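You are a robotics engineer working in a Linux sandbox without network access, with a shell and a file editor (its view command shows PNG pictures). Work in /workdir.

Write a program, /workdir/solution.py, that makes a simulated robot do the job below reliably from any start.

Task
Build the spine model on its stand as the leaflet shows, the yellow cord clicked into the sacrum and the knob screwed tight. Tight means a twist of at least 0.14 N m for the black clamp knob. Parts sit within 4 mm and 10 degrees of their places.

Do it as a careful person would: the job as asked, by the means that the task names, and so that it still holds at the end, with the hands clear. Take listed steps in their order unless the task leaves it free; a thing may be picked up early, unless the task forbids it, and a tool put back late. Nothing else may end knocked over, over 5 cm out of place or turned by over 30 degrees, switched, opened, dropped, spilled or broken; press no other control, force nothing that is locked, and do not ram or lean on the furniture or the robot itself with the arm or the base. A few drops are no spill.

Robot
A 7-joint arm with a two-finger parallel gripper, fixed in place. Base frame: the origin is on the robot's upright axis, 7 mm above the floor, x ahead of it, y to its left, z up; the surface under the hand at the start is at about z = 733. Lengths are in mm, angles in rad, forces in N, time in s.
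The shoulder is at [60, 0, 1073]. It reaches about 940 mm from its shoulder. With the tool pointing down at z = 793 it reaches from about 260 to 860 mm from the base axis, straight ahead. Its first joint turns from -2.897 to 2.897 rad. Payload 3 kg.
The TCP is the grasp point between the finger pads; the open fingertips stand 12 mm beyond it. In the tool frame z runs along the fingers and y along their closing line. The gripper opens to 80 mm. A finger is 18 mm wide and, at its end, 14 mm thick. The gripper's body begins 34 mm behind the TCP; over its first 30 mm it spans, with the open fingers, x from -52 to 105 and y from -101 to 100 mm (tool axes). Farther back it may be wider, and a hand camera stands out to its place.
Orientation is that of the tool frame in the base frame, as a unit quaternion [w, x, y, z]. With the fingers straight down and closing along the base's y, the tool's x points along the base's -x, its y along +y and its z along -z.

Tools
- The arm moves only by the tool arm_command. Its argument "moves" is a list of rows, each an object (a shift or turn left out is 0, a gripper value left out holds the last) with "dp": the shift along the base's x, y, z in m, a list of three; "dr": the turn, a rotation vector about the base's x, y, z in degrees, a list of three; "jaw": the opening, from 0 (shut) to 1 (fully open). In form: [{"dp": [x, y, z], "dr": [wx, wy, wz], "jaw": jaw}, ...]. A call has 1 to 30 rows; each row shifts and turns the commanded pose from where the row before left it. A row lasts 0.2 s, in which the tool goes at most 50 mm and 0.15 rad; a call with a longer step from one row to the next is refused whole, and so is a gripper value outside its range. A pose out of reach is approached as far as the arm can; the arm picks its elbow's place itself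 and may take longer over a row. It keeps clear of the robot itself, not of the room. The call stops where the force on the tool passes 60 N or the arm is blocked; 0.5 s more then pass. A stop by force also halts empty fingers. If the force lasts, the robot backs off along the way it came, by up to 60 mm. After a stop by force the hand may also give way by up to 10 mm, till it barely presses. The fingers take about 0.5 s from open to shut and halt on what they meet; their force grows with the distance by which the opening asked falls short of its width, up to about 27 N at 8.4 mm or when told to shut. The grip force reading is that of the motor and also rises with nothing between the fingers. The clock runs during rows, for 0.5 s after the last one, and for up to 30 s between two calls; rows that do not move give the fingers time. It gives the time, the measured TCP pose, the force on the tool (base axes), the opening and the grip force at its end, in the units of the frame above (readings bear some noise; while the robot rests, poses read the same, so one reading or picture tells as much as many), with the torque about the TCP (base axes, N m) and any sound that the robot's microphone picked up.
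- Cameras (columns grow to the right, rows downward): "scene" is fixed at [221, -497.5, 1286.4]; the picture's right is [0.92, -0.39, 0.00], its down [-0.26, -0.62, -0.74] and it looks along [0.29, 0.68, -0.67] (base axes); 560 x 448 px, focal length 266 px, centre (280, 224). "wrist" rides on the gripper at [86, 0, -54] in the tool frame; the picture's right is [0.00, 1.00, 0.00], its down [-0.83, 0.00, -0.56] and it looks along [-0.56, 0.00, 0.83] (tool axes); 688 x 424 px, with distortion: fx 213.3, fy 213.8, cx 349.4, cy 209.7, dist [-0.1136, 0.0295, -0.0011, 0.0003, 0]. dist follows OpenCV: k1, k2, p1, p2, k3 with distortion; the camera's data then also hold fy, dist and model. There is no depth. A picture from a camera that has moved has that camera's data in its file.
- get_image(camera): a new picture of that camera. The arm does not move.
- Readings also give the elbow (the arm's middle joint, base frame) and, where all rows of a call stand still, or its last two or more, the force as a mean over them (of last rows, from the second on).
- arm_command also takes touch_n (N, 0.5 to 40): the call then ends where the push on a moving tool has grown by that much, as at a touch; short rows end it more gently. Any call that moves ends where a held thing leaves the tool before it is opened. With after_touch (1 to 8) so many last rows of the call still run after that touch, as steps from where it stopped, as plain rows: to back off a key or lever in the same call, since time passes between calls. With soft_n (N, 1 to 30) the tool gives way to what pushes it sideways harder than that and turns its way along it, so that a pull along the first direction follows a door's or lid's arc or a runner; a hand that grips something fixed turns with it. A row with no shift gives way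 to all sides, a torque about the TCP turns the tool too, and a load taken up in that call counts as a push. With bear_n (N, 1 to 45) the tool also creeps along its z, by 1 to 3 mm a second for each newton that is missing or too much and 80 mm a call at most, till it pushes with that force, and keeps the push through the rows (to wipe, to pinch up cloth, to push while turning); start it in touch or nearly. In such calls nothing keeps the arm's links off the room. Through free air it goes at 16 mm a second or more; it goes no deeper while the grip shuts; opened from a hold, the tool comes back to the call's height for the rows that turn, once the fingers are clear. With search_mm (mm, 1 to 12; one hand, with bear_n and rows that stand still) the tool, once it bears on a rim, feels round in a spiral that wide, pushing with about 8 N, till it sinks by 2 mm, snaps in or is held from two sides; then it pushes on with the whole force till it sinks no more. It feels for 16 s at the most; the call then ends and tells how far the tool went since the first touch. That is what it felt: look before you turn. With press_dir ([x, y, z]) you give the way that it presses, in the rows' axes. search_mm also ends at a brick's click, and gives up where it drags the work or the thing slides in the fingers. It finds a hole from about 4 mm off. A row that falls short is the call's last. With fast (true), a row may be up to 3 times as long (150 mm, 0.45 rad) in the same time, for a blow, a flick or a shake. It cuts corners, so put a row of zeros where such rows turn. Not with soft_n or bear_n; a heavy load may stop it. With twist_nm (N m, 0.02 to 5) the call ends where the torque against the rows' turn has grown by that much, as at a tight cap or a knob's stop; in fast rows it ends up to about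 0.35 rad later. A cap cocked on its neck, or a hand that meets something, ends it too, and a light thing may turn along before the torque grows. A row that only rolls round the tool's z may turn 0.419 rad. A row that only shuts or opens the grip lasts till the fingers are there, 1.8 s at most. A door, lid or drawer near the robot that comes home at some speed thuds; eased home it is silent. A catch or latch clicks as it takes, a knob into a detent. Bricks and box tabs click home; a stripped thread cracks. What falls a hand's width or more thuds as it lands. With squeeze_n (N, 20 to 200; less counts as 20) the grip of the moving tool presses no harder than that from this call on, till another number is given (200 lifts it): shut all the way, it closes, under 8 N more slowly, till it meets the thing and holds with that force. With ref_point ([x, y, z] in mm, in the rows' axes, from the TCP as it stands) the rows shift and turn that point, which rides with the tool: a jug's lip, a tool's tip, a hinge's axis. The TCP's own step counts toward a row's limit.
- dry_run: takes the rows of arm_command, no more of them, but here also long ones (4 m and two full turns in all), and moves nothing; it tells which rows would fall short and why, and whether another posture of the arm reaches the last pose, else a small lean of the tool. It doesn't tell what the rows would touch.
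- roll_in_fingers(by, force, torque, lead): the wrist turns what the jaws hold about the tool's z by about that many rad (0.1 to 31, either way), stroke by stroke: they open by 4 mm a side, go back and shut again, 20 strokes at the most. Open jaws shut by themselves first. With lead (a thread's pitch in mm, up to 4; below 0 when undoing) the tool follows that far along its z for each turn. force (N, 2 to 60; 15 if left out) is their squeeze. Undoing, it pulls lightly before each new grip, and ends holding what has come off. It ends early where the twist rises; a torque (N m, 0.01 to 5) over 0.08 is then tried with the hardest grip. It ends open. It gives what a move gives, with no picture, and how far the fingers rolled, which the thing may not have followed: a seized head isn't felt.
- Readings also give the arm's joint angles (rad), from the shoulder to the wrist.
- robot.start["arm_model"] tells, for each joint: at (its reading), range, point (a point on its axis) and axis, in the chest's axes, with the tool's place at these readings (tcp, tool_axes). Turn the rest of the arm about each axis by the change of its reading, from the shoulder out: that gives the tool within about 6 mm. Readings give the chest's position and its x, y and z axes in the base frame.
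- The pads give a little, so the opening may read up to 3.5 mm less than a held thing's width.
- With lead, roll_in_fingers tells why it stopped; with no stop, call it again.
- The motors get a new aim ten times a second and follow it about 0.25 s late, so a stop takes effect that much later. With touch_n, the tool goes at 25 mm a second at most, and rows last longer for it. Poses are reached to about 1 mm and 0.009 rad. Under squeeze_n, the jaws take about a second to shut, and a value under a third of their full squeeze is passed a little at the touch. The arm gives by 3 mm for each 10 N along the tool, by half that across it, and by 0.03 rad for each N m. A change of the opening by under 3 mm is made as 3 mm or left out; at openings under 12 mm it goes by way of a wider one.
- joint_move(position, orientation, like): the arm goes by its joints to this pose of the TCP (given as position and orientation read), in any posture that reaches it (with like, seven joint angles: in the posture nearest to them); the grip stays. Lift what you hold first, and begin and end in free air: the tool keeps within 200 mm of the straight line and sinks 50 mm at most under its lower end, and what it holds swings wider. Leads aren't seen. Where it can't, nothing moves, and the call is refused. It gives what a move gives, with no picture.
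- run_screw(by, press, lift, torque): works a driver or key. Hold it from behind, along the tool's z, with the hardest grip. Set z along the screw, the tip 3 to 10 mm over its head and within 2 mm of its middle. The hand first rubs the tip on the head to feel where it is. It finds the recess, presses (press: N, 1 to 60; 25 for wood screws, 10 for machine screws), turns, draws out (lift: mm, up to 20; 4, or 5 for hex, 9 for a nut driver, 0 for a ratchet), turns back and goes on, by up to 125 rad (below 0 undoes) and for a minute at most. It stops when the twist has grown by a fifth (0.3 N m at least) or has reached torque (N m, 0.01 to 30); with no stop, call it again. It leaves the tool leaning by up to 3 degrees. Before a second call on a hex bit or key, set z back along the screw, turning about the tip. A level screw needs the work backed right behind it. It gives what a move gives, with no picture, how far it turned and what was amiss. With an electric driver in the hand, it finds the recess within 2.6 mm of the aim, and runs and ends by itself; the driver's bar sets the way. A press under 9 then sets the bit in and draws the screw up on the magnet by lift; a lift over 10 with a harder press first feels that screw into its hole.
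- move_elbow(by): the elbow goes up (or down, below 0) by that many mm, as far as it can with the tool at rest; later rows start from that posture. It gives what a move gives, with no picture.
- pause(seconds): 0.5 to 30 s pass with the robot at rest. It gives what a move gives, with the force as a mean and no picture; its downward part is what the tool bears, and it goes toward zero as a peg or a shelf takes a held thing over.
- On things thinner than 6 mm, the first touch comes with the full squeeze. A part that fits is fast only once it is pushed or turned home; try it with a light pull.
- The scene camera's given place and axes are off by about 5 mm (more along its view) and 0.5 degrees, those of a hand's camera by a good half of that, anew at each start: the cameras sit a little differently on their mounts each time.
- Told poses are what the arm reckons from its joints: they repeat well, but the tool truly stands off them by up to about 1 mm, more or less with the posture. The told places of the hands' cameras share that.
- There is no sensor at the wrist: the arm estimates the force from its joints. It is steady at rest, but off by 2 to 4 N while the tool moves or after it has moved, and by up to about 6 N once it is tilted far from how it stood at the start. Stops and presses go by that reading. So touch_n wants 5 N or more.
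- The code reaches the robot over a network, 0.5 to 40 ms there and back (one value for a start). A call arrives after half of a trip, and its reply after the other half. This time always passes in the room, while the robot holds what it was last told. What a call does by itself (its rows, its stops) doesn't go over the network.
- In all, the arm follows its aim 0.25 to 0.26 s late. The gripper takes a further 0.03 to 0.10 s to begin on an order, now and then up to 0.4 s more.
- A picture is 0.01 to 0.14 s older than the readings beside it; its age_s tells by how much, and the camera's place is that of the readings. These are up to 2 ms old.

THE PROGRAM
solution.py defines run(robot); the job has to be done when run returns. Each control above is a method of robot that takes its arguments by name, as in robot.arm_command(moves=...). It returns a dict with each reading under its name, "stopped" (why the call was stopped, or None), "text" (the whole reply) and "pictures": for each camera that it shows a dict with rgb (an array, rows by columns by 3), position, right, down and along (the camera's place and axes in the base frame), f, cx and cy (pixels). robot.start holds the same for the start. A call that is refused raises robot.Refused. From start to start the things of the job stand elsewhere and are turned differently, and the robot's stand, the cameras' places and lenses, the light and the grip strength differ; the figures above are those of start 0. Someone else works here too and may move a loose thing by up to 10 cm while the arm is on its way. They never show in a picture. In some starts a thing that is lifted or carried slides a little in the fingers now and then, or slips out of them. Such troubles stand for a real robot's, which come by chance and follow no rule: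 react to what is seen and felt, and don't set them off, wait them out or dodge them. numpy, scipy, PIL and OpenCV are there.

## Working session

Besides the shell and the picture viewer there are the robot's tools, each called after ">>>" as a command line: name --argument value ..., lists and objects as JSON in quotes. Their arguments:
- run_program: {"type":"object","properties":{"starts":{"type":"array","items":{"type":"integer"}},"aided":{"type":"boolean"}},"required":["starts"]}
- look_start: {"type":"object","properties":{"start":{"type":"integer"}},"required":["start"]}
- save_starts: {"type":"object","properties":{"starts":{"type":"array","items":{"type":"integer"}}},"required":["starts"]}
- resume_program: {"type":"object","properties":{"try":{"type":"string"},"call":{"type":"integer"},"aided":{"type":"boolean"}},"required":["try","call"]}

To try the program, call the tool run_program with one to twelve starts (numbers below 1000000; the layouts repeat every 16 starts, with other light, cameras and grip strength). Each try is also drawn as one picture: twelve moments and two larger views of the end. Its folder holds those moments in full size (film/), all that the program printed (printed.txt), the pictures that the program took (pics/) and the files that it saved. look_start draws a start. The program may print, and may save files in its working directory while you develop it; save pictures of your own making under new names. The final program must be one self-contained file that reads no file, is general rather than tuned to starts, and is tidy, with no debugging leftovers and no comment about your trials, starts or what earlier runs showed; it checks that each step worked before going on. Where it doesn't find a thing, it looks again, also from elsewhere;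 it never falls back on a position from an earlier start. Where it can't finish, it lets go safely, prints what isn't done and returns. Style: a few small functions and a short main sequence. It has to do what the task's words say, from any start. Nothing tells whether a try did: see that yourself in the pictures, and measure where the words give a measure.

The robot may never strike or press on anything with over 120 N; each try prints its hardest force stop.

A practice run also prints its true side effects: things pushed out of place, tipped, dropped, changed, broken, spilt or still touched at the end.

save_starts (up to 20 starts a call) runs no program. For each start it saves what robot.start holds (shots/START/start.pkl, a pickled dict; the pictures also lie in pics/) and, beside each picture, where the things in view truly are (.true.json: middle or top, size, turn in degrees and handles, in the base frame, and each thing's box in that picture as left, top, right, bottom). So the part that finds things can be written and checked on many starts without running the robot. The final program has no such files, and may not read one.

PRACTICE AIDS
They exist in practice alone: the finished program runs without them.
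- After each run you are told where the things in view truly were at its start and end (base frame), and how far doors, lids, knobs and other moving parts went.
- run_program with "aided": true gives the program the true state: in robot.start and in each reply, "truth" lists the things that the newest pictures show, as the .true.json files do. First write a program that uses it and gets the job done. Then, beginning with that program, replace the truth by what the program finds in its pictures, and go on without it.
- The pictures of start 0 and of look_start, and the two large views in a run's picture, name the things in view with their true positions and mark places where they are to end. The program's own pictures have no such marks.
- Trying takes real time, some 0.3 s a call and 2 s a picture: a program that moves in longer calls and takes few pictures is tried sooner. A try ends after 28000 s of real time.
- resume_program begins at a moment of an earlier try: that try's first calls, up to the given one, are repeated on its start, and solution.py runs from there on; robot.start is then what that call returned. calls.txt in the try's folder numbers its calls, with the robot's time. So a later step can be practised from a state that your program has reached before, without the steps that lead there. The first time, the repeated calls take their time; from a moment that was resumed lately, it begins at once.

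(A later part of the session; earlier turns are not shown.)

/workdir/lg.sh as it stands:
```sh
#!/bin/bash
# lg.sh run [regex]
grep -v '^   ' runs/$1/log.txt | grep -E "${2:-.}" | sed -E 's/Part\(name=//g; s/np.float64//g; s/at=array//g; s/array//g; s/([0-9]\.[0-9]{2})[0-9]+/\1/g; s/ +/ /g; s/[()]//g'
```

>>> run_program --starts '[4000,4001,4002,4003,4004,4005,4006,4007,4008,4009,4010,4011]' --aided true

```text
start 4000: the program ran to its end; ended at 1363 s after 1021 calls; force stops 0; side effects: none; picture: runs/048_start4000/film.png
truly, at the start (base frame, mm): model stand middle [476.0, -76.0, 881.0], turned 113.0 degrees; model sacrum middle [695.0, 102.0, 758.0], turned 25.0 degrees; grey spinal disc middle [583.0, -302.0, 738.0], turned 54.0 degrees; red tipped vertebra middle [691.0, 583.0, 748.0], turned -140.0 degrees; red spinal disc middle [522.0, 139.0, 738.0], turned 126.0 degrees; orange tipped vertebra middle [374.0, 278.0, 748.0], turned -131.0 degrees; grey spinal disc middle [747.0, -256.0, 738.0], turned 84.0 degrees; green tipped vertebra middle [735.0, 262.0, 748.0], turned -48.0 degrees; grey spinal disc middle [443.0, -224.0, 738.0], turned -115.0 degrees; blue tipped vertebra middle [875.0, -210.0, 748.0], turned -152.0 degrees; grey spinal disc middle [721.0, -66.0, 738.0], turned 148.0 degrees; purple tipped vertebra middle [355.0, 485.0, 748.0], turned -48.0 degrees; grey spinal disc middle [794.0, 8.0, 738.0], turned -26.0 degrees; black tipped vertebra middle [619.0, 386.0, 748.0], turned 32.0 degrees; yellow spinal cord rod middle [798.0, -147.0, 861.0], turned 13.0 degrees; black clamp knob middle [811.0, -81.0, 742.0], turned -99.0 degrees
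truly, at the end (base frame, mm): model stand middle [476.0, -77.0, 881.0], turned 111.0 degrees; model sacrum middle [473.0, -77.0, 774.0], turned 111.0 degrees; grey spinal disc middle [485.0, -73.0, 949.0], turned 111.0 degrees; red tipped vertebra middle [464.0, -83.0, 825.0], turned 115.0 degrees; orange tipped vertebra middle [464.0, -81.0, 861.0], turned 112.0 degrees; green tipped vertebra middle [464.0, -81.0, 897.0], turned 113.0 degrees; grey spinal disc middle [485.0, -72.0, 985.0], turned -69.0 degrees; blue tipped vertebra middle [463.0, -81.0, 934.0], turned 111.0 degrees; grey spinal disc middle [485.0, -73.0, 913.0], turned 113.0 degrees; purple tipped vertebra middle [464.0, -82.0, 970.0], turned 113.0 degrees; black tipped vertebra middle [464.0, -81.0, 1006.0], turned 112.0 degrees; yellow spinal cord rod middle [459.0, -83.0, 887.0], turned 124.0 degrees; black clamp knob middle [485.0, -73.0, 1027.0], turned 56.0 degrees
The spine model is built.

start 4001: the program ran to its end; ended at 1419 s after 693 calls; force stops 0; side effects: none; picture: runs/048_start4001/film.png
truly, at the start (base frame, mm): model stand middle [691.0, -235.0, 887.0], turned -133.0 degrees; model sacrum middle [601.0, 48.0, 768.0], turned -105.0 degrees; grey spinal disc middle [476.0, -470.0, 748.0], turned 162.0 degrees; red tipped vertebra middle [736.0, 302.0, 759.0], turned -118.0 degrees; red spinal disc middle [782.0, -466.0, 748.0], turned -127.0 degrees; orange tipped vertebra middle [390.0, 54.0, 759.0], turned 176.0 degrees; grey spinal disc middle [543.0, -176.0, 748.0], turned -19.0 degrees; green tipped vertebra middle [716.0, -50.0, 759.0], turned -62.0 degrees; grey spinal disc middle [594.0, -552.0, 748.0], turned -153.0 degrees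; blue tipped vertebra middle [719.0, -565.0, 759.0], turned 149.0 degrees; grey spinal disc middle [564.0, -66.0, 748.0], turned 52.0 degrees; purple tipped vertebra middle [429.0, 192.0, 759.0], turned -48.0 degrees; grey spinal disc middle [609.0, -456.0, 748.0], turned -131.0 degrees; black tipped vertebra middle [613.0, 205.0, 759.0], turned -85.0 degrees; yellow spinal cord rod middle [704.0, -413.0, 868.0], turned -1.0 degrees; black clamp knob middle [472.0, -164.0, 752.0], turned 179.0 degrees
truly, at the end (base frame, mm): model stand middle [692.0, -236.0, 887.0], turned -134.0 degrees; model sacrum middle [694.0, -237.0, 784.0], turned -134.0 degrees; grey spinal disc middle [476.0, -470.0, 748.0], turned 162.0 degrees; red tipped vertebra middle [701.0, -243.0, 833.0], turned -132.0 degrees; red spinal disc middle [790.0, -528.0, 748.0], turned -128.0 degrees; orange tipped vertebra middle [390.0, 54.0, 759.0], turned 176.0 degrees; grey spinal disc middle [543.0, -176.0, 748.0], turned -19.0 degrees; green tipped vertebra middle [716.0, -50.0, 759.0], turned -62.0 degrees; blue tipped vertebra middle [522.0, -390.0, 759.0], turned 149.0 degrees; grey spinal disc middle [564.0, -66.0, 748.0], turned 52.0 degrees; purple tipped vertebra middle [429.0, 192.0, 759.0], turned -48.0 degrees; grey spinal disc middle [609.0, -456.0, 748.0], turned -131.0 degrees; black tipped vertebra middle [613.0, 205.0, 759.0], turned -85.0 degrees; yellow spinal cord rod middle [705.0, -248.0, 893.0], turned -137.0 degrees; black clamp knob middle [472.0, -164.0, 752.0], turned 179.0 degrees
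Trying again: the red disc is out of reach.
Trying again: the red disc is out of reach.
Trying again: the red disc is out of reach.
Trying again: the red disc is out of reach.
Trying again: the red disc is out of reach.
Trying again: the red disc is out of reach.
Trying again: the red disc is out of reach.
Trying again: the red disc is out of reach.
Trying again: the red disc is out of reach.
Trying again: the red disc is out of reach.
Stopped: the red disc could not be fitted. Not done: red disc, L4, grey disc, L3, grey disc, L2, grey disc, L1, grey disc, T12, knob.

start 4002: the program ran to its end; ended at 1420 s after 1057 calls; force stops 0; side effects: none; picture: runs/048_start4002/film.png
truly, at the start (base frame, mm): model stand middle [621.0, 286.0, 894.0], turned -150.0 degrees; model sacrum middle [632.0, 97.0, 770.0], turned -142.0 degrees; grey spinal disc middle [888.0, 238.0, 750.0], turned -87.0 degrees; red tipped vertebra middle [498.0, 720.0, 760.0], turned -7.0 degrees; red spinal disc middle [746.0, 5.0, 750.0], turned 52.0 degrees; orange tipped vertebra middle [347.0, 293.0, 760.0], turned 154.0 degrees; grey spinal disc middle [539.0, 141.0, 750.0], turned -16.0 degrees; green tipped vertebra middle [780.0, 329.0, 760.0], turned 166.0 degrees; grey spinal disc middle [497.0, 247.0, 750.0], turned 139.0 degrees; blue tipped vertebra middle [781.0, 159.0, 760.0], turned 64.0 degrees; grey spinal disc middle [916.0, -114.0, 750.0], turned -147.0 degrees; purple tipped vertebra middle [491.0, 385.0, 760.0], turned 121.0 degrees; grey spinal disc middle [791.0, -93.0, 750.0], turned 64.0 degrees; black tipped vertebra middle [596.0, 433.0, 760.0], turned -111.0 degrees; yellow spinal cord rod middle [843.0, 102.0, 874.0], turned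 30.0 degrees; black clamp knob middle [634.0, -108.0, 754.0], turned 164.0 degrees
truly, at the end (base frame, mm): model stand middle [622.0, 286.0, 894.0], turned -150.0 degrees; model sacrum middle [622.0, 284.0, 786.0], turned -151.0 degrees; grey spinal disc middle [617.0, 295.0, 926.0], turned 31.0 degrees; red tipped vertebra middle [628.0, 276.0, 838.0], turned -148.0 degrees; red spinal disc middle [617.0, 295.0, 853.0], turned -151.0 degrees; orange tipped vertebra middle [628.0, 276.0, 874.0], turned -147.0 degrees; grey spinal disc middle [617.0, 295.0, 963.0], turned -151.0 degrees; green tipped vertebra middle [627.0, 274.0, 911.0], turned -154.0 degrees; grey spinal disc middle [617.0, 295.0, 1000.0], turned 29.0 degrees; blue tipped vertebra middle [629.0, 275.0, 947.0], turned -149.0 degrees; grey spinal disc middle [616.0, 295.0, 890.0], turned 33.0 degrees; purple tipped vertebra middle [629.0, 274.0, 984.0], turned -150.0 degrees; black tipped vertebra middle [629.0, 274.0, 1020.0], turned -149.0 degrees; yellow spinal cord rod middle [630.0, 270.0, 900.0], turned 150.0 degrees; black clamp knob middle [617.0, 295.0, 1041.0], turned 29.0 degrees
The spine model is built.

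start 4003: the program ran to its end; ended at 1047 s after 525 calls; force stops 0; side effects: none; picture: runs/048_start4003/film.png
truly, at the start (base frame, mm): model stand middle [836.0, 87.0, 888.0], turned -93.0 degrees; model sacrum middle [473.0, 438.0, 764.0], turned 83.0 degrees; grey spinal disc middle [508.0, 166.0, 744.0], turned -106.0 degrees; red tipped vertebra middle [690.0, 544.0, 755.0], turned 150.0 degrees; red spinal disc middle [569.0, 10.0, 744.0], turned 42.0 degrees; orange tipped vertebra middle [482.0, 271.0, 755.0], turned 20.0 degrees; grey spinal disc middle [588.0, 130.0, 744.0], turned -18.0 degrees; green tipped vertebra middle [644.0, 309.0, 755.0], turned 45.0 degrees; grey spinal disc middle [626.0, -223.0, 744.0], turned 79.0 degrees; blue tipped vertebra middle [686.0, 58.0, 755.0], turned -154.0 degrees; grey spinal disc middle [478.0, 27.0, 744.0], turned 40.0 degrees; purple tipped vertebra middle [543.0, 585.0, 755.0], turned 177.0 degrees; grey spinal disc middle [383.0, -145.0, 744.0], turned -89.0 degrees; black tipped vertebra middle [761.0, 356.0, 755.0], turned 5.0 degrees; yellow spinal cord rod middle [729.0, -79.0, 868.0], turned -4.0 degrees; black clamp knob middle [909.0, -102.0, 748.0], turned -90.0 degrees
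truly, at the end (base frame, mm): model stand middle [789.0, 82.0, 888.0], turned -96.0 degrees; model sacrum middle [791.0, 82.0, 781.0], turned -98.0 degrees; grey spinal disc middle [508.0, 166.0, 744.0], turned -106.0 degrees; red tipped vertebra middle [718.0, 623.0, 755.0], turned 148.0 degrees; red spinal disc middle [569.0, 10.0, 744.0], turned 42.0 degrees; orange tipped vertebra middle [482.0, 271.0, 755.0], turned 20.0 degrees; grey spinal disc middle [588.0, 130.0, 744.0], turned -18.0 degrees; green tipped vertebra middle [644.0, 309.0, 755.0], turned 45.0 degrees; grey spinal disc middle [779.0, 83.0, 811.0], turned -92.0 degrees; blue tipped vertebra middle [677.0, 58.0, 755.0], turned -156.0 degrees; grey spinal disc middle [478.0, 27.0, 744.0], turned 40.0 degrees; purple tipped vertebra middle [543.0, 585.0, 755.0], turned 177.0 degrees; grey spinal disc middle [383.0, -145.0, 744.0], turned -89.0 degrees; black tipped vertebra middle [761.0, 356.0, 755.0], turned 5.0 degrees; yellow spinal cord rod middle [807.0, 79.0, 894.0], turned -103.0 degrees; black clamp knob middle [909.0, -102.0, 748.0], turned -90.0 degrees
Trying again: the grey disc slipped out of the fingers.
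Trying again: the L5 is out of reach.
Trying again: the L5 is out of reach.
Trying again: the L5 is out of reach.
Trying again: the L5 is out of reach.
Trying again: the L5 is out of reach.
Trying again: the L5 is out of reach.
Trying again: the L5 is out of reach.
Trying again: the L5 is out of reach.
Trying again: the L5 is out of reach.
Trying again: the L5 is out of reach.
Stopped: the L5 could not be fitted. Not done: L5, red disc, L4, grey disc, L3, grey disc, L2, grey disc, L1, grey disc, T12, knob.

start 4004: the program ran to its end; ended at 1357 s after 1019 calls; force stops 0; side effects: none; picture: runs/048_start4004/film.png
truly, at the start (base frame, mm): model stand middle [682.0, 158.0, 892.0], turned -93.0 degrees; model sacrum middle [440.0, 29.0, 767.0], turned -176.0 degrees; grey spinal disc middle [462.0, -82.0, 747.0], turned 24.0 degrees; red tipped vertebra middle [683.0, 484.0, 758.0], turned 95.0 degrees; red spinal disc middle [543.0, 79.0, 747.0], turned 153.0 degrees; orange tipped vertebra middle [576.0, 451.0, 758.0], turned -3.0 degrees; grey spinal disc middle [556.0, -199.0, 747.0], turned -84.0 degrees; green tipped vertebra middle [848.0, 68.0, 758.0], turned -67.0 degrees; grey spinal disc middle [808.0, 230.0, 747.0], turned -3.0 degrees; blue tipped vertebra middle [711.0, -44.0, 758.0], turned 5.0 degrees; grey spinal disc middle [633.0, -141.0, 747.0], turned -4.0 degrees; purple tipped vertebra middle [617.0, 313.0, 758.0], turned -138.0 degrees; grey spinal disc middle [815.0, -347.0, 747.0], turned 73.0 degrees; black tipped vertebra middle [797.0, 319.0, 758.0], turned -4.0 degrees; yellow spinal cord rod middle [774.0, -171.0, 872.0], turned 3.0 degrees; black clamp knob middle [470.0, -300.0, 751.0], turned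 100.0 degrees
truly, at the end (base frame, mm): model stand middle [682.0, 159.0, 892.0], turned -93.0 degrees; model sacrum middle [684.0, 158.0, 784.0], turned -92.0 degrees; grey spinal disc middle [671.0, 159.0, 998.0], turned -94.0 degrees; red tipped vertebra middle [694.0, 158.0, 835.0], turned -92.0 degrees; red spinal disc middle [671.0, 159.0, 851.0], turned 89.0 degrees; orange tipped vertebra middle [694.0, 159.0, 872.0], turned -90.0 degrees; grey spinal disc middle [672.0, 159.0, 961.0], turned -90.0 degrees; green tipped vertebra middle [694.0, 159.0, 909.0], turned -91.0 degrees; grey spinal disc middle [672.0, 159.0, 888.0], turned -94.0 degrees; blue tipped vertebra middle [695.0, 157.0, 945.0], turned -94.0 degrees; grey spinal disc middle [671.0, 159.0, 925.0], turned 87.0 degrees; purple tipped vertebra middle [695.0, 158.0, 982.0], turned -92.0 degrees; grey spinal disc middle [671.0, 159.0, 814.0], turned -94.0 degrees; black tipped vertebra middle [695.0, 157.0, 1019.0], turned -93.0 degrees; yellow spinal cord rod middle [700.0, 157.0, 898.0], turned -91.0 degrees; black clamp knob middle [672.0, 159.0, 1040.0], turned 106.0 degrees
The spine model is built.

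start 4005: the program ran to its end; ended at 1408 s after 1071 calls; force stops 0; side effects: none; picture: runs/048_start4005/film.png
truly, at the start (base frame, mm): model stand middle [710.0, -41.0, 896.0], turned -68.0 degrees; model sacrum middle [594.0, 190.0, 768.0], turned 97.0 degrees; grey spinal disc middle [571.0, -495.0, 747.0], turned 128.0 degrees; red tipped vertebra middle [699.0, 441.0, 758.0], turned 87.0 degrees; red spinal disc middle [520.0, -139.0, 747.0], turned -175.0 degrees; orange tipped vertebra middle [462.0, 213.0, 758.0], turned 41.0 degrees; grey spinal disc middle [408.0, -152.0, 747.0], turned -171.0 degrees; green tipped vertebra middle [724.0, 281.0, 758.0], turned -148.0 degrees; grey spinal disc middle [467.0, -215.0, 747.0], turned -141.0 degrees; blue tipped vertebra middle [639.0, -218.0, 758.0], turned -60.0 degrees; grey spinal disc middle [667.0, -438.0, 747.0], turned 15.0 degrees; purple tipped vertebra middle [777.0, 154.0, 758.0], turned -94.0 degrees; grey spinal disc middle [835.0, -413.0, 747.0], turned 122.0 degrees; black tipped vertebra middle [446.0, 19.0, 758.0], turned -14.0 degrees; yellow spinal cord rod middle [749.0, -282.0, 875.0], turned 5.0 degrees; black clamp knob middle [690.0, -350.0, 751.0], turned -65.0 degrees
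truly, at the end (base frame, mm): model stand middle [710.0, -41.0, 896.0], turned -69.0 degrees; model sacrum middle [713.0, -40.0, 784.0], turned -69.0 degrees; red tipped vertebra middle [722.0, -35.0, 837.0], turned -66.0 degrees; orange tipped vertebra middle [723.0, -38.0, 875.0], turned -73.0 degrees; grey spinal disc middle [700.0, -46.0, 1004.0], turned 109.0 degrees; green tipped vertebra middle [722.0, -36.0, 912.0], turned -66.0 degrees; grey spinal disc middle [701.0, -46.0, 966.0], turned 111.0 degrees; blue tipped vertebra middle [723.0, -36.0, 950.0], turned -69.0 degrees; purple tipped vertebra middle [723.0, -38.0, 988.0], turned -70.0 degrees; grey spinal disc middle [701.0, -45.0, 929.0], turned -71.0 degrees; black tipped vertebra middle [723.0, -38.0, 1026.0], turned -70.0 degrees; yellow spinal cord rod middle [728.0, -34.0, 902.0], turned -63.0 degrees; black clamp knob middle [700.0, -45.0, 1047.0], turned -163.0 degrees
The spine model is built.

start 4006: the program ran to its end; ended at 1329 s after 998 calls; force stops 0; side effects: none; picture: runs/048_start4006/film.png
truly, at the start (base frame, mm): model stand middle [645.0, 175.0, 889.0], turned 171.0 degrees; model sacrum middle [441.0, 241.0, 765.0], turned 12.0 degrees; grey spinal disc middle [494.0, 100.0, 745.0], turned 21.0 degrees; red tipped vertebra middle [433.0, 390.0, 756.0], turned 130.0 degrees; red spinal disc middle [702.0, 24.0, 745.0], turned -117.0 degrees; orange tipped vertebra middle [783.0, 305.0, 756.0], turned -85.0 degrees; grey spinal disc middle [404.0, -86.0, 745.0], turned -98.0 degrees; green tipped vertebra middle [638.0, 332.0, 756.0], turned 7.0 degrees; grey spinal disc middle [373.0, 128.0, 745.0], turned 80.0 degrees; blue tipped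 vertebra middle [811.0, -34.0, 756.0], turned -139.0 degrees; grey spinal disc middle [703.0, -157.0, 745.0], turned 126.0 degrees; purple tipped vertebra middle [570.0, 661.0, 756.0], turned 3.0 degrees; grey spinal disc middle [605.0, -172.0, 745.0], turned -58.0 degrees; black tipped vertebra middle [691.0, 497.0, 756.0], turned 21.0 degrees; yellow spinal cord rod middle [687.0, -95.0, 869.0], turned -9.0 degrees; black clamp knob middle [569.0, -98.0, 749.0], turned 34.0 degrees
truly, at the end (base frame, mm): model stand middle [646.0, 176.0, 889.0], turned 171.0 degrees; model sacrum middle [646.0, 173.0, 782.0], turned 171.0 degrees; grey spinal disc middle [648.0, 186.0, 921.0], turned 169.0 degrees; red tipped vertebra middle [643.0, 164.0, 833.0], turned 168.0 degrees; orange tipped vertebra middle [645.0, 164.0, 869.0], turned 173.0 degrees; grey spinal disc middle [647.0, 186.0, 957.0], turned -6.0 degrees; green tipped vertebra middle [645.0, 164.0, 905.0], turned 173.0 degrees; grey spinal disc middle [647.0, 186.0, 993.0], turned 172.0 degrees; blue tipped vertebra middle [645.0, 163.0, 941.0], turned 174.0 degrees; purple tipped vertebra middle [644.0, 163.0, 978.0], turned 172.0 degrees; black tipped vertebra middle [644.0, 163.0, 1014.0], turned 172.0 degrees; yellow spinal cord rod middle [643.0, 157.0, 895.0], turned 159.0 degrees; black clamp knob middle [647.0, 186.0, 1035.0], turned 90.0 degrees
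Looking again: the disc that was looked at has been moved.
The spine model is built.

start 4007: the program ran to its end; ended at 1482 s after 1115 calls; force stops 0; side effects: none; picture: runs/048_start4007/film.png
truly, at the start (base frame, mm): model stand middle [669.0, -71.0, 907.0], turned 98.0 degrees; model sacrum middle [495.0, 13.0, 775.0], turned 90.0 degrees; grey spinal disc middle [721.0, -233.0, 754.0], turned 29.0 degrees; red tipped vertebra middle [745.0, 399.0, 765.0], turned 132.0 degrees; red spinal disc middle [599.0, -232.0, 754.0], turned -77.0 degrees; orange tipped vertebra middle [467.0, 169.0, 765.0], turned 139.0 degrees; grey spinal disc middle [782.0, -328.0, 754.0], turned 167.0 degrees; green tipped vertebra middle [618.0, 132.0, 765.0], turned -45.0 degrees; grey spinal disc middle [827.0, -147.0, 754.0], turned 47.0 degrees; blue tipped vertebra middle [582.0, -486.0, 765.0], turned 146.0 degrees; grey spinal disc middle [590.0, -362.0, 754.0], turned 83.0 degrees; purple tipped vertebra middle [509.0, 356.0, 765.0], turned 19.0 degrees; grey spinal disc middle [472.0, -136.0, 754.0], turned 134.0 degrees; black tipped vertebra middle [764.0, 229.0, 765.0], turned -43.0 degrees; yellow spinal cord rod middle [716.0, -356.0, 886.0], turned -1.0 degrees; black clamp knob middle [698.0, -494.0, 758.0], turned -171.0 degrees
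truly, at the end (base frame, mm): model stand middle [634.0, -67.0, 907.0], turned 99.0 degrees; model sacrum middle [632.0, -68.0, 793.0], turned 99.0 degrees; red tipped vertebra middle [622.0, -68.0, 847.0], turned 97.0 degrees; orange tipped vertebra middle [622.0, -69.0, 886.0], turned 99.0 degrees; grey spinal disc middle [645.0, -65.0, 981.0], turned 97.0 degrees; green tipped vertebra middle [622.0, -68.0, 925.0], turned 97.0 degrees; blue tipped vertebra middle [621.0, -69.0, 964.0], turned 98.0 degrees; purple tipped vertebra middle [621.0, -70.0, 1003.0], turned 101.0 degrees; grey spinal disc middle [645.0, -66.0, 1020.0], turned -81.0 degrees; black tipped vertebra middle [621.0, -70.0, 1042.0], turned 99.0 degrees; yellow spinal cord rod middle [616.0, -70.0, 914.0], turned 98.0 degrees; black clamp knob middle [645.0, -65.0, 1064.0], turned 88.0 degrees
The spine model is built.

start 4008: the program ran to its end; ended at 1540 s after 1176 calls; force stops 0; side effects: none; picture: runs/048_start4008/film.png
truly, at the start (base frame, mm): model stand middle [620.0, -63.0, 887.0], turned 82.0 degrees; model sacrum middle [408.0, 289.0, 767.0], turned -146.0 degrees; grey spinal disc middle [561.0, -205.0, 748.0], turned 49.0 degrees; red tipped vertebra middle [618.0, 500.0, 758.0], turned -64.0 degrees; red spinal disc middle [617.0, -294.0, 748.0], turned 154.0 degrees; orange tipped vertebra middle [477.0, 139.0, 758.0], turned 172.0 degrees; grey spinal disc middle [890.0, -77.0, 748.0], turned 173.0 degrees; green tipped vertebra middle [789.0, 87.0, 758.0], turned 179.0 degrees; grey spinal disc middle [681.0, 68.0, 748.0], turned 180.0 degrees; blue tipped vertebra middle [792.0, -63.0, 758.0], turned -161.0 degrees; grey spinal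 disc middle [464.0, -230.0, 748.0], turned 91.0 degrees; purple tipped vertebra middle [435.0, 466.0, 758.0], turned 53.0 degrees; grey spinal disc middle [843.0, -190.0, 748.0], turned 0.0 degrees; black tipped vertebra middle [629.0, 234.0, 758.0], turned 161.0 degrees; yellow spinal cord rod middle [730.0, -253.0, 867.0], turned 3.0 degrees; black clamp knob middle [428.0, -49.0, 751.0], turned 100.0 degrees
truly, at the end (base frame, mm): model stand middle [621.0, -63.0, 887.0], turned 82.0 degrees; model sacrum middle [618.0, -63.0, 783.0], turned 82.0 degrees; grey spinal disc middle [631.0, -64.0, 952.0], turned 84.0 degrees; red tipped vertebra middle [609.0, -62.0, 832.0], turned 86.0 degrees; orange tipped vertebra middle [609.0, -62.0, 867.0], turned 84.0 degrees; green tipped vertebra middle [609.0, -61.0, 902.0], turned 82.0 degrees; blue tipped vertebra middle [608.0, -63.0, 937.0], turned 86.0 degrees; grey spinal disc middle [630.0, -65.0, 987.0], turned -95.0 degrees; purple tipped vertebra middle [608.0, -62.0, 972.0], turned 84.0 degrees; grey spinal disc middle [631.0, -64.0, 917.0], turned 83.0 degrees; black tipped vertebra middle [608.0, -60.0, 1007.0], turned 79.0 degrees; yellow spinal cord rod middle [603.0, -61.0, 892.0], turned 86.0 degrees; black clamp knob middle [630.0, -65.0, 1027.0], turned 46.0 degrees
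The spine model is built.

start 4009: the program ran to its end; ended at 1832 s after 1442 calls; force stops 1, the hardest at 72 N; side effects: none; picture: runs/048_start4009/film.png
truly, at the start (base frame, mm): model stand middle [419.0, 332.0, 883.0], turned 34.0 degrees; model sacrum middle [567.0, 419.0, 759.0], turned -29.0 degrees; grey spinal disc middle [532.0, 151.0, 739.0], turned 39.0 degrees; red tipped vertebra middle [320.0, 760.0, 749.0], turned -44.0 degrees; red spinal disc middle [697.0, 107.0, 739.0], turned 156.0 degrees; orange tipped vertebra middle [175.0, 733.0, 749.0], turned 111.0 degrees; grey spinal disc middle [672.0, 268.0, 739.0], turned 14.0 degrees; green tipped vertebra middle [481.0, 645.0, 749.0], turned -45.0 degrees; grey spinal disc middle [558.0, 274.0, 739.0], turned -97.0 degrees; blue tipped vertebra middle [786.0, 308.0, 749.0], turned -165.0 degrees; grey spinal disc middle [872.0, 132.0, 739.0], turned -156.0 degrees; purple tipped vertebra middle [405.0, 521.0, 749.0], turned 117.0 degrees; grey spinal disc middle [671.0, 181.0, 739.0], turned -17.0 degrees; black tipped vertebra middle [296.0, 454.0, 749.0], turned 24.0 degrees; yellow spinal cord rod middle [745.0, 239.0, 863.0], turned 33.0 degrees; black clamp knob middle [687.0, 457.0, 743.0], turned 113.0 degrees
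truly, at the end (base frame, mm): model stand middle [446.0, 335.0, 883.0], turned -20.0 degrees; model sacrum middle [447.0, 337.0, 775.0], turned -20.0 degrees; grey spinal disc middle [441.0, 326.0, 988.0], turned -49.0 degrees; red tipped vertebra middle [450.0, 347.0, 827.0], turned -21.0 degrees; orange tipped vertebra middle [451.0, 346.0, 863.0], turned -25.0 degrees; green tipped vertebra middle [451.0, 347.0, 900.0], turned -25.0 degrees; blue tipped vertebra middle [451.0, 347.0, 936.0], turned -23.0 degrees; purple tipped vertebra middle [452.0, 347.0, 972.0], turned -26.0 degrees; grey spinal disc middle [441.0, 326.0, 952.0], turned -26.0 degrees; black tipped vertebra middle [464.0, 317.0, 1009.0], turned -112.0 degrees; yellow spinal cord rod middle [452.0, 352.0, 889.0], turned 16.0 degrees; black clamp knob middle [442.0, 326.0, 1030.0], turned -145.0 degrees
Trying again: the L3 slipped out of the fingers.
Trying again: the fingers did not close on the grey disc.
Trying again: the knob did not come tight.
Trying again: the knob is not on the rod.
The spine model is built.

start 4010: the program ran to its end; ended at 1855 s after 1405 calls; force stops 0; side effects: none; picture: runs/048_start4010/film.png
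truly, at the start (base frame, mm): model stand middle [475.0, 116.0, 880.0], turned 121.0 degrees; model sacrum middle [336.0, 582.0, 765.0], turned 66.0 degrees; grey spinal disc middle [795.0, 325.0, 746.0], turned -161.0 degrees; red tipped vertebra middle [556.0, 546.0, 756.0], turned 115.0 degrees; red spinal disc middle [669.0, 19.0, 746.0], turned 5.0 degrees; orange tipped vertebra middle [292.0, 330.0, 756.0], turned 87.0 degrees; grey spinal disc middle [579.0, -25.0, 746.0], turned -35.0 degrees; green tipped vertebra middle [630.0, 139.0, 756.0], turned 132.0 degrees; grey spinal disc middle [555.0, 365.0, 746.0], turned 158.0 degrees; blue tipped vertebra middle [620.0, -103.0, 756.0], turned -166.0 degrees; grey spinal disc middle [492.0, -229.0, 746.0], turned -95.0 degrees; purple tipped vertebra middle [557.0, 662.0, 756.0], turned 8.0 degrees; grey spinal disc middle [795.0, -38.0, 746.0], turned 111.0 degrees; black tipped vertebra middle [450.0, 453.0, 756.0], turned -100.0 degrees; yellow spinal cord rod middle [721.0, -33.0, 861.0], turned 11.0 degrees; black clamp knob middle [810.0, -101.0, 750.0], turned -138.0 degrees
truly, at the end (base frame, mm): model stand middle [474.0, 112.0, 880.0], turned 101.0 degrees; model sacrum middle [471.0, 111.0, 780.0], turned 101.0 degrees; red tipped vertebra middle [463.0, 110.0, 827.0], turned 100.0 degrees; orange tipped vertebra middle [463.0, 110.0, 861.0], turned 100.0 degrees; grey spinal disc middle [484.0, 113.0, 942.0], turned 100.0 degrees; green tipped vertebra middle [463.0, 108.0, 894.0], turned 102.0 degrees; grey spinal disc middle [484.0, 113.0, 909.0], turned -78.0 degrees; blue tipped vertebra middle [463.0, 107.0, 928.0], turned 105.0 degrees; grey spinal disc middle [483.0, 114.0,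 976.0], turned -80.0 degrees; purple tipped vertebra middle [462.0, 109.0, 961.0], turned 100.0 degrees; black tipped vertebra middle [462.0, 110.0, 995.0], turned 98.0 degrees; yellow spinal cord rod middle [457.0, 108.0, 885.0], turned 117.0 degrees; black clamp knob middle [483.0, 113.0, 1015.0], turned -145.0 degrees
Trying again: the sacrum slipped out of the fingers.
Trying again: the L4 slipped out of the fingers.
Trying again: the grey disc slipped out of the fingers.
Trying again: the grey disc slipped out of the fingers.
Trying again: the L1 slipped out of the fingers.
The spine model is built.

start 4011: the program ran to its end; ended at 1783 s after 1320 calls; force stops 0; side effects: none; picture: runs/048_start4011/film.png
truly, at the start (base frame, mm): model stand middle [637.0, 114.0, 871.0], turned 172.0 degrees; model sacrum middle [643.0, 270.0, 758.0], turned -174.0 degrees; grey spinal disc middle [590.0, -181.0, 739.0], turned -158.0 degrees; red tipped vertebra middle [701.0, 579.0, 749.0], turned -170.0 degrees; red spinal disc middle [764.0, 91.0, 739.0], turned -142.0 degrees; orange tipped vertebra middle [459.0, 184.0, 749.0], turned 178.0 degrees; grey spinal disc middle [494.0, -4.0, 739.0], turned 174.0 degrees; green tipped vertebra middle [333.0, 407.0, 749.0], turned 96.0 degrees; grey spinal disc middle [604.0, -294.0, 739.0], turned -127.0 degrees; blue tipped vertebra middle [385.0, -85.0, 749.0], turned 160.0 degrees; grey spinal disc middle [828.0, -64.0, 739.0], turned 168.0 degrees; purple tipped vertebra middle [592.0, 477.0, 749.0], turned 65.0 degrees; grey spinal disc middle [633.0, -82.0, 739.0], turned 154.0 degrees; black tipped vertebra middle [677.0, 367.0, 749.0], turned -152.0 degrees; yellow spinal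 cord rod middle [743.0, -140.0, 852.0], turned 5.0 degrees; black clamp knob middle [785.0, -275.0, 743.0], turned -25.0 degrees
truly, at the end (base frame, mm): model stand middle [637.0, 115.0, 871.0], turned 170.0 degrees; model sacrum middle [637.0, 112.0, 773.0], turned 171.0 degrees; red tipped vertebra middle [636.0, 104.0, 819.0], turned 172.0 degrees; red spinal disc middle [639.0, 124.0, 833.0], turned -8.0 degrees; orange tipped vertebra middle [634.0, 104.0, 852.0], turned 167.0 degrees; green tipped vertebra middle [638.0, 102.0, 885.0], turned 175.0 degrees; grey spinal disc middle [639.0, 123.0, 800.0], turned -7.0 degrees; blue tipped vertebra middle [635.0, 103.0, 919.0], turned 170.0 degrees; purple tipped vertebra middle [637.0, 103.0, 952.0], turned 175.0 degrees; black tipped vertebra middle [635.0, 103.0, 985.0], turned 169.0 degrees; yellow spinal cord rod middle [635.0, 98.0, 876.0], turned 155.0 degrees; black clamp knob middle [639.0, 124.0, 1005.0], turned -120.0 degrees
Trying again: the cord slipped out of the fingers.
Trying again: the grey disc has shifted in the fingers.
Trying again: the grey disc slipped out of the fingers.
Trying again: the grey disc slipped out of the fingers.
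The spine model is built.
```

```bash
cd /workdir; tail -22 /tmp/td4.txt | cut -c1-160; ./lg.sh 048_start4009 . | awk '/STEP 14/{f=1} f' | cut -c1-190 | head -120
```

```text
047_start116 155 13 [] 0 -> 13 [] [('vert', '-', 0, 99)]
047_start116 500 9 [('orange t', 90)] 0 -> 9 [] [('vert', 'orange t', 90, 3)]
047_start118 298 11 [('grey spi', 0)] 0 -> 11 [('grey spi', 0)] []
047_start118 527 10 [('red spin', 90)] 0 -> 10 [('red spin', 90)] []
047_start119 None 15 [] 1 -> 15 [] []
047_start119 214 13 [] 1 -> 13 [] []
047_start119 338 11 [] 1 -> 11 [] []
047_start120 213 13 [] 2 -> 13 [] [('vert', '-', 0, 99)]
047_start120 311 12 [] 1 -> 12 [] []
047_start120 395 9 [('red spin', 90)] 3 -> 11 [] [('vert', '-', 0, 98)]
047_start121 581 9 [] 0 -> 10 [] []
047_start122 320 11 [] 2 -> 11 [] [('vert', '-', 0, 99), ('vert', '-', 0, 99), ('grey', 'grey spi', 0, 3)]
047_start123 158 12 [('grey spi', 90)] 0 -> 13 [] []
047_start123 304 11 [('grey spi', 90)] 1 -> 11 [] [('vert', '-', 0, 99), ('grey', 'grey spi', 90, 3)]
047_start123 424 10 [('grey spi', 90)] 0 -> 10 [] [('grey', 'grey spi', 90, 3)]
047_start124 229 12 [('grey spi', 90)] 0 -> 13 [] []
047_start124 388 11 [('grey spi', 90)] 0 -> 11 [] [('grey', 'grey spi', 90, 4)]
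047_start124 560 10 [('grey spi', 90)] 0 -> 10 [] [('grey', 'grey spi', 90, 6)]
047_start124 703 9 [('grey spi', 90)] 0 -> 9 [] [('grey', 'grey spi', 90, 7)]
55
STEP 14 call 837
knob 0.97
bore 0.97
look_at 'knob', [685.27, 457.97, 752.76], yaw=0.0, tilt=0.0 'knob', [687.6 , 457.68, 752.76], yaw=0.0, tilt=0.0
shows knob 13.2
grip knob 27.7 28.55 [ 1.97 -0. -1.45] 22
down 'knob', [611.54, 293.51, 752.76], yaw=0.0, tilt=0.0
knob 1.0
bore 0.95
look_at 'knob', [611.54, 293.51, 752.76], yaw=0.0, tilt=0.0 'knob', [612.57, 294.91, 752.76], yaw=0.0, tilt=0.0
still knob [ 0.63 -1.08 0. ] 0.55
grip knob 27.7 28.55 [ 0.33 0. -1.26] 0
stand [0.39 1.26] -0.4 0.73
feed knob 6.9 [0.2, -0.8, -0.5] True
feed knob 7.5 [-1.3, -0.7, 1.2] True
feed knob 6.8 [0.3, -0.1, -0.4] True
feed knob 2.6 [0.0, -0.6, 0.8] True
stroke 0 -0.14 -0.3 [-5.5, 0.4, 13.8] ['model', [419, 331, 883], 35, 0, 'black', [425, 323, 1035], -82, 0]
stroke 1 -0.16 -1.8 [-6.2, -2.1, 12.6] ['model', [419, 331, 883], 35, 0, 'black', [425, 323, 1035], 7, 0]
stroke 2 -0.17 0.3 [-4.3, -2.4, 13.5] ['model', [419, 331, 883], 35, 0, 'black', [425, 323, 1034], 98, 0]
stroke 3 0.0 -1.3 [-5.4, -2.0, 11.4] ['model', [419, 331, 883], 35, 0, 'black', [425, 323, 1033], -172, 0]
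stroke 4 -0.16 0.6 [-6.4, -0.9, 13.5] ['model', [419, 332, 883], 35, 0, 'black', [425, 323, 1032], -82, 0]
stroke 5 -0.01 0.2 [-2.3, -1.6, 13.9] ['model', [419, 331, 883], 35, 0, 'black', [425, 323, 1032], -82, 0]
stand [ 0.52 -0.33] 0.2 0.73
tighten 0 0.03 35.1 2.3 [-2.5, -1.3, 13.2] ['model', [419, 331, 883], 35, 0, 'black', [425, 323, 1032], -92, 0]
stand [-0.24 -1.28] -0.3 0.77
tighten 0 0.04 34.8 2.1 [0.7, -0.3, 12.3] ['model', [419, 331, 883], 35, 0, 'black', [425, 323, 1032], -102, 0]
stand [ 1.04 -1.54] 0.1 0.75
tighten 0 0.06 35.0 1.9 [-1.0, -3.1, 11.6] ['model', [419, 331, 883], 35, 0, 'black', [425, 323, 1032], -112, 0]
stand [ 0.64 -0.7 ] 0.2 0.69
tighten 0 0.06 35.2 1.6 [0.6, -3.6, 12.7] ['model', [419, 331, 883], 35, 0, 'black', [425, 323, 1032], -122, 0]
stand [ 0.27 -0.74] -0.1 0.82
tighten 0 0.04 35.0 1.4 [-0.4, -1.8, 11.2] ['model', [419, 331, 883], 35, 0, 'black', [425, 323, 1032], -131, 0]
stand [-0.04 -0.79] 0.0 0.8
tighten 0 0.01 35.1 1.1 [-0.3, -2.6, 12.7] ['model', [419, 331, 883], 35, 0, 'black', [425, 323, 1032], -142, 0]
stand [-0.05 -0.4 ] -0.0 0.79
tighten 0 0.07 35.0 1.0 [0.5, -3.0, 10.1] ['model', [419, 331, 883], 35, 0, 'black', [425, 323, 1032], -152, 0]
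stand [-0.06 -0.28] -0.1 0.79
tighten 0 0.08 35.0 0.9 [0.5, -1.0, 10.1] ['model', [419, 331, 883], 35, 0, 'black', [425, 323, 1032], -162, 0]
stand [-0.2 0.11] 0.1 0.78
tighten 0 0.06 35.0 0.7 [-0.4, -5.2, 9.9] ['model', [419, 331, 883], 35, 0, 'black', [425, 323, 1032], -171, 0]
stand [0.13 0.44] 0.2 0.75
tighten 0 0.08 35.2 0.5 [-0.8, -3.7, 9.9] ['model', [419, 332, 883], 35, 0, 'black', [425, 323, 1032], 178, 0]
stand [-0.79 -0.1 ] -0.0 0.82
tighten 0 0.08 35.1 0.1 [-1.4, -6.1, 10.0] ['model', [419, 332, 883], 35, 0, 'black', [425, 323, 1032], 168, 0]
stand [-0.53 0.12] -0.1 0.84
tighten 0 0.12 35.0 0.1 [-3.2, -5.5, 10.2] ['model', [419, 332, 883], 35, 0, 'black', [425, 323, 1032], 158, 0]
stand [-0.25 -0.8 ] -0.2 0.77
tighten 0 0.16 34.8 0.1 [-3.0, -5.3, 10.1] ['model', [419, 332, 884], 35, 0, 'black', [425, 323, 1032], 148, 0]
stand [-0.53 0.38] -0.1 0.77
tighten 0 0.08 34.7 -0.0 [-2.6, -6.7, 8.0] ['model', [419, 332, 883], 35, 0, 'black', [425, 323, 1032], 138, 0]
stroke 6 -0.05 -0.3 [-2.0, -1.9, 12.6] ['model', [419, 332, 883], 35, 0, 'black', [425, 323, 1032], 138, 0]
stand [ 0.23 -0.69] 0.6 0.74
tighten 0 -0.02 35.4 1.8 [1.2, -3.5, 13.1] ['model', [419, 332, 883], 35, 0, 'black', [425, 323, 1032], 129, 0]
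stand [ 0.35 -0.71] -0.3 0.8
tighten 0 0.08 35.1 1.4 [1.0, -2.7, 11.3] ['model', [419, 332, 883], 35, 0, 'black', [425, 323, 1032], 120, 0]
stand [ 1.07 -0.15] -0.2 0.76
tighten 0 -0.02 34.9 1.2 [0.5, -3.0, 12.8] ['model', [419, 332, 883], 35, 0, 'black', [425, 323, 1032], 110, 0]
stand [ 0.52 -0.65] 0.1 0.76
tighten 0 -0.03 35.0 1.2 [2.1, -2.4, 11.4] ['model', [419, 332, 883], 35, 0, 'black', [425, 323, 1032], 100, 0]
stand [ 0.23 -0.68] 0.1 0.79
tighten 0 0.02 35.0 1.0 [1.9, -5.4, 12.3] ['model', [419, 332, 883], 35, 0, 'black', [425, 323, 1032], 91, 0]
stand [ 0.04 -0.53] -0.0 0.79
tighten 0 0.12 35.0 0.8 [1.5, -7.0, 12.3] ['model', [419, 332, 883], 35, 0, 'black', [425, 323, 1032], 81, 0]
stand [ 0.13 -0.51] -0.1 0.78
tighten 0 0.12 34.9 0.6 [0.9, -5.6, 10.0] ['model', [419, 332, 883], 35, 0, 'black', [425, 323, 1032], 71, 0]
stand [-0.03 -0.02] -0.0 0.78
tighten 0 0.11 34.8 0.5 [0.2, -5.6, 10.3] ['model', [419, 332, 883], 35, 0, 'black', [425, 323, 1032], 61, 0]
stand [-0.04 -0.06] -0.1 0.83
tighten 0 0.07 34.7 0.5 [0.2, -7.4, 12.3] ['model', [419, 332, 884], 35, 0, 'black', [425, 324, 1032], 52, 0]
stand [ 0.11 -0.12] 0.2 0.77
tighten 0 0.13 34.9 0.4 [-1.9, -7.6, 9.9] ['model', [419, 332, 884], 35, 0, 'black', [425, 324, 1032], 42, 0]
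stand [-0.36 0.28] 0.0 0.77
tighten 0 0.09 35.0 0.4 [-1.6, -8.4, 10.4] ['model', [419, 332, 884], 35, 0, 'black', [425, 324, 1032], 32, 0]
stand [-0.47 0.43] -0.0 0.81
tighten 0 -0.03 34.9 0.4 [-1.4, -7.9, 10.5] ['model', [419, 332, 884], 35, 0, 'black', [425, 324, 1032], 22, 0]
stand [-0.18 0.45] 0.1 0.78
tighten 0 -0.09 35.0 0.2 [-2.4, -8.0, 11.1] ['model', [420, 332, 884], 35, 0, 'black', [426, 324, 1032], 12, 0]
stand [0.21 0.34] -0.1 0.78
tighten 0 -0.03 34.9 0.2 [-1.7, -8.0, 10.8] ['model', [420, 332, 884], 35, 0, 'black', [426, 324, 1032], 3, 0]
stand [0.16 0.42] 0.2 0.83
tighten 0 -0.04 35.1 -0.1 [-2.2, -7.2, 8.4] ['model', [420, 332, 884], 35, 0, 'black', [426, 324, 1032], -7, 0]
stroke 7 0.01 2.9 [-1.8, -4.9, 18.7] ['model', [420, 332, 883], 35, 0, 'black', [425, 323, 1032], -8, 0]
stand [ 0.09 -0.81] 0.7 0.83
tighten 0 -0.12 35.7 2.8 [-1.1, -3.9, 14.3] ['model', [420, 332, 883], 35, 0, 'black', [425, 323, 1032], -17, 0]
stand [ 0.89 -0.26] -0.6 0.82
tighten 0 -0.09 35.2 2.4 [-0.1, -3.8, 13.2] ['model', [420, 332, 883], 35, 0, 'black', [425, 323, 1031], -26, 0]
stand [ 0.86 -0.44] 0.1 0.71
tighten 0 -0.16 35.3 2.3 [0.0, -3.1, 13.5] ['model', [420, 332, 883], 35, 0, 'black', [425, 323, 1031], -36, 0]
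stand [ 1.08 -0.23] -0.2 0.78
tighten 0 -0.06 35.1 2.0 [-0.1, -3.1, 11.7] ['model', [420, 332, 883], 35, 0, 'black', [425, 323, 1031], -46, 0]
stand [1.37 0.05] -0.0 0.82
tighten 0 0.0 35.1 1.8 [-1.1, -3.3, 12.6] ['model', [420, 332, 883], 35, 0, 'black', [425, 323, 1031], -55, 0]
stand [ 0.54 -0.12] 0.2 0.78
tighten 0 -0.12 35.3 1.6 [0.4, -2.7, 12.3] ['model', [420, 332, 883], 35, 0, 'black', [425, 323, 1031], -65, 0]
stand [ 0.07 -0.07] 0.0 0.75
tighten 0 -0.08 35.3 1.4 [1.4, -3.6, 10.8] ['model', [420, 332, 883], 35, 0, 'black', [425, 323, 1031], -75, 0]
stand [ 0.28 -0.15] -0.2 0.86
tighten 0 -0.06 35.1 1.2 [0.8, -2.2, 10.1] ['model', [420, 332, 883], 35, 0, 'black', [425, 323, 1031], -85, 0]
stand [0.47 0.35] 0.2 0.74
tighten 0 -0.02 35.2 0.8 [2.1, -3.1, 8.9] ['model', [420, 332, 883], 35, 0, 'black', [425, 323, 1031], -94, 0]
stand [-0.17 0.35] -0.0 0.84
tighten 0 0.04 35.2 0.6 [-0.1, -5.6, 10.4] ['model', [420, 332, 883], 35, 0, 'black', [425, 324, 1031], -104, 0]
stand [-0.28 0.43] 0.2 0.78
tighten 0 -0.16 35.4 0.4 [-0.5, -5.9, 9.1] ['model', [420, 332, 883], 35, 0, 'black', [425, 324, 1031], -113, 0]
stand [-0.18 0.23] -0.4 0.83
tighten 0 -0.08 35.1 0.3 [0.7, -3.4, 9.6] ['model', [420, 332, 883], 35, 0, 'black', [425, 324, 1031], -123, 0]
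stand [0.22 0.25] -0.1 0.8
tighten 0 0.05 35.0 0.2 [-0.5, -4.4, 8.7] ['model', [420, 332, 883], 35, 0, 'black', [425, 324, 1031], -133, 0]
stand [0.11 0.57] -0.1 0.72
tighten 0 0.05 34.9 0.1 [1.2, -2.3, 7.0] ['model', [420, 332, 883], 35, 0, 'black', [425, 323, 1031], -143, 0]
stand [0.4 0.63] 0.0 0.78
tighten 0 0.14 35.0 -0.0 [1.0, -1.2, 7.0] ['model', [420, 332, 883], 35, 0, 'black', [425, 323, 1031], -152, 0]
stroke 8 -0.09 2.4 [-0.9, -3.7, 17.8] ['model', [420, 332, 883], 35, 0, 'black', [425, 324, 1031], -152, 0]
stand [1.1 0.46] 0.0 0.83
tighten 0 0.03 35.0 3.7 [0.6, -4.3, 13.3] ['model', [420, 332, 883], 35, 0, 'black', [425, 324, 1031], -162, 0]
stand [ 0.94 -0.16] 0.1 0.78
tighten 0 -0.07 35.1 2.8 [1.1, -4.3, 12.4] ['model', [420, 332, 883], 35, 0, 'black', [425, 324, 1031], -170, 0]
stand [ 0.96 -0.47] 0.2 0.79
tighten 0 -0.14 35.3 2.4 [0.2, -3.3, 11.2] ['model', [420, 332, 883], 35, 0, 'black', [425, 324, 1031], 180, 0]
```

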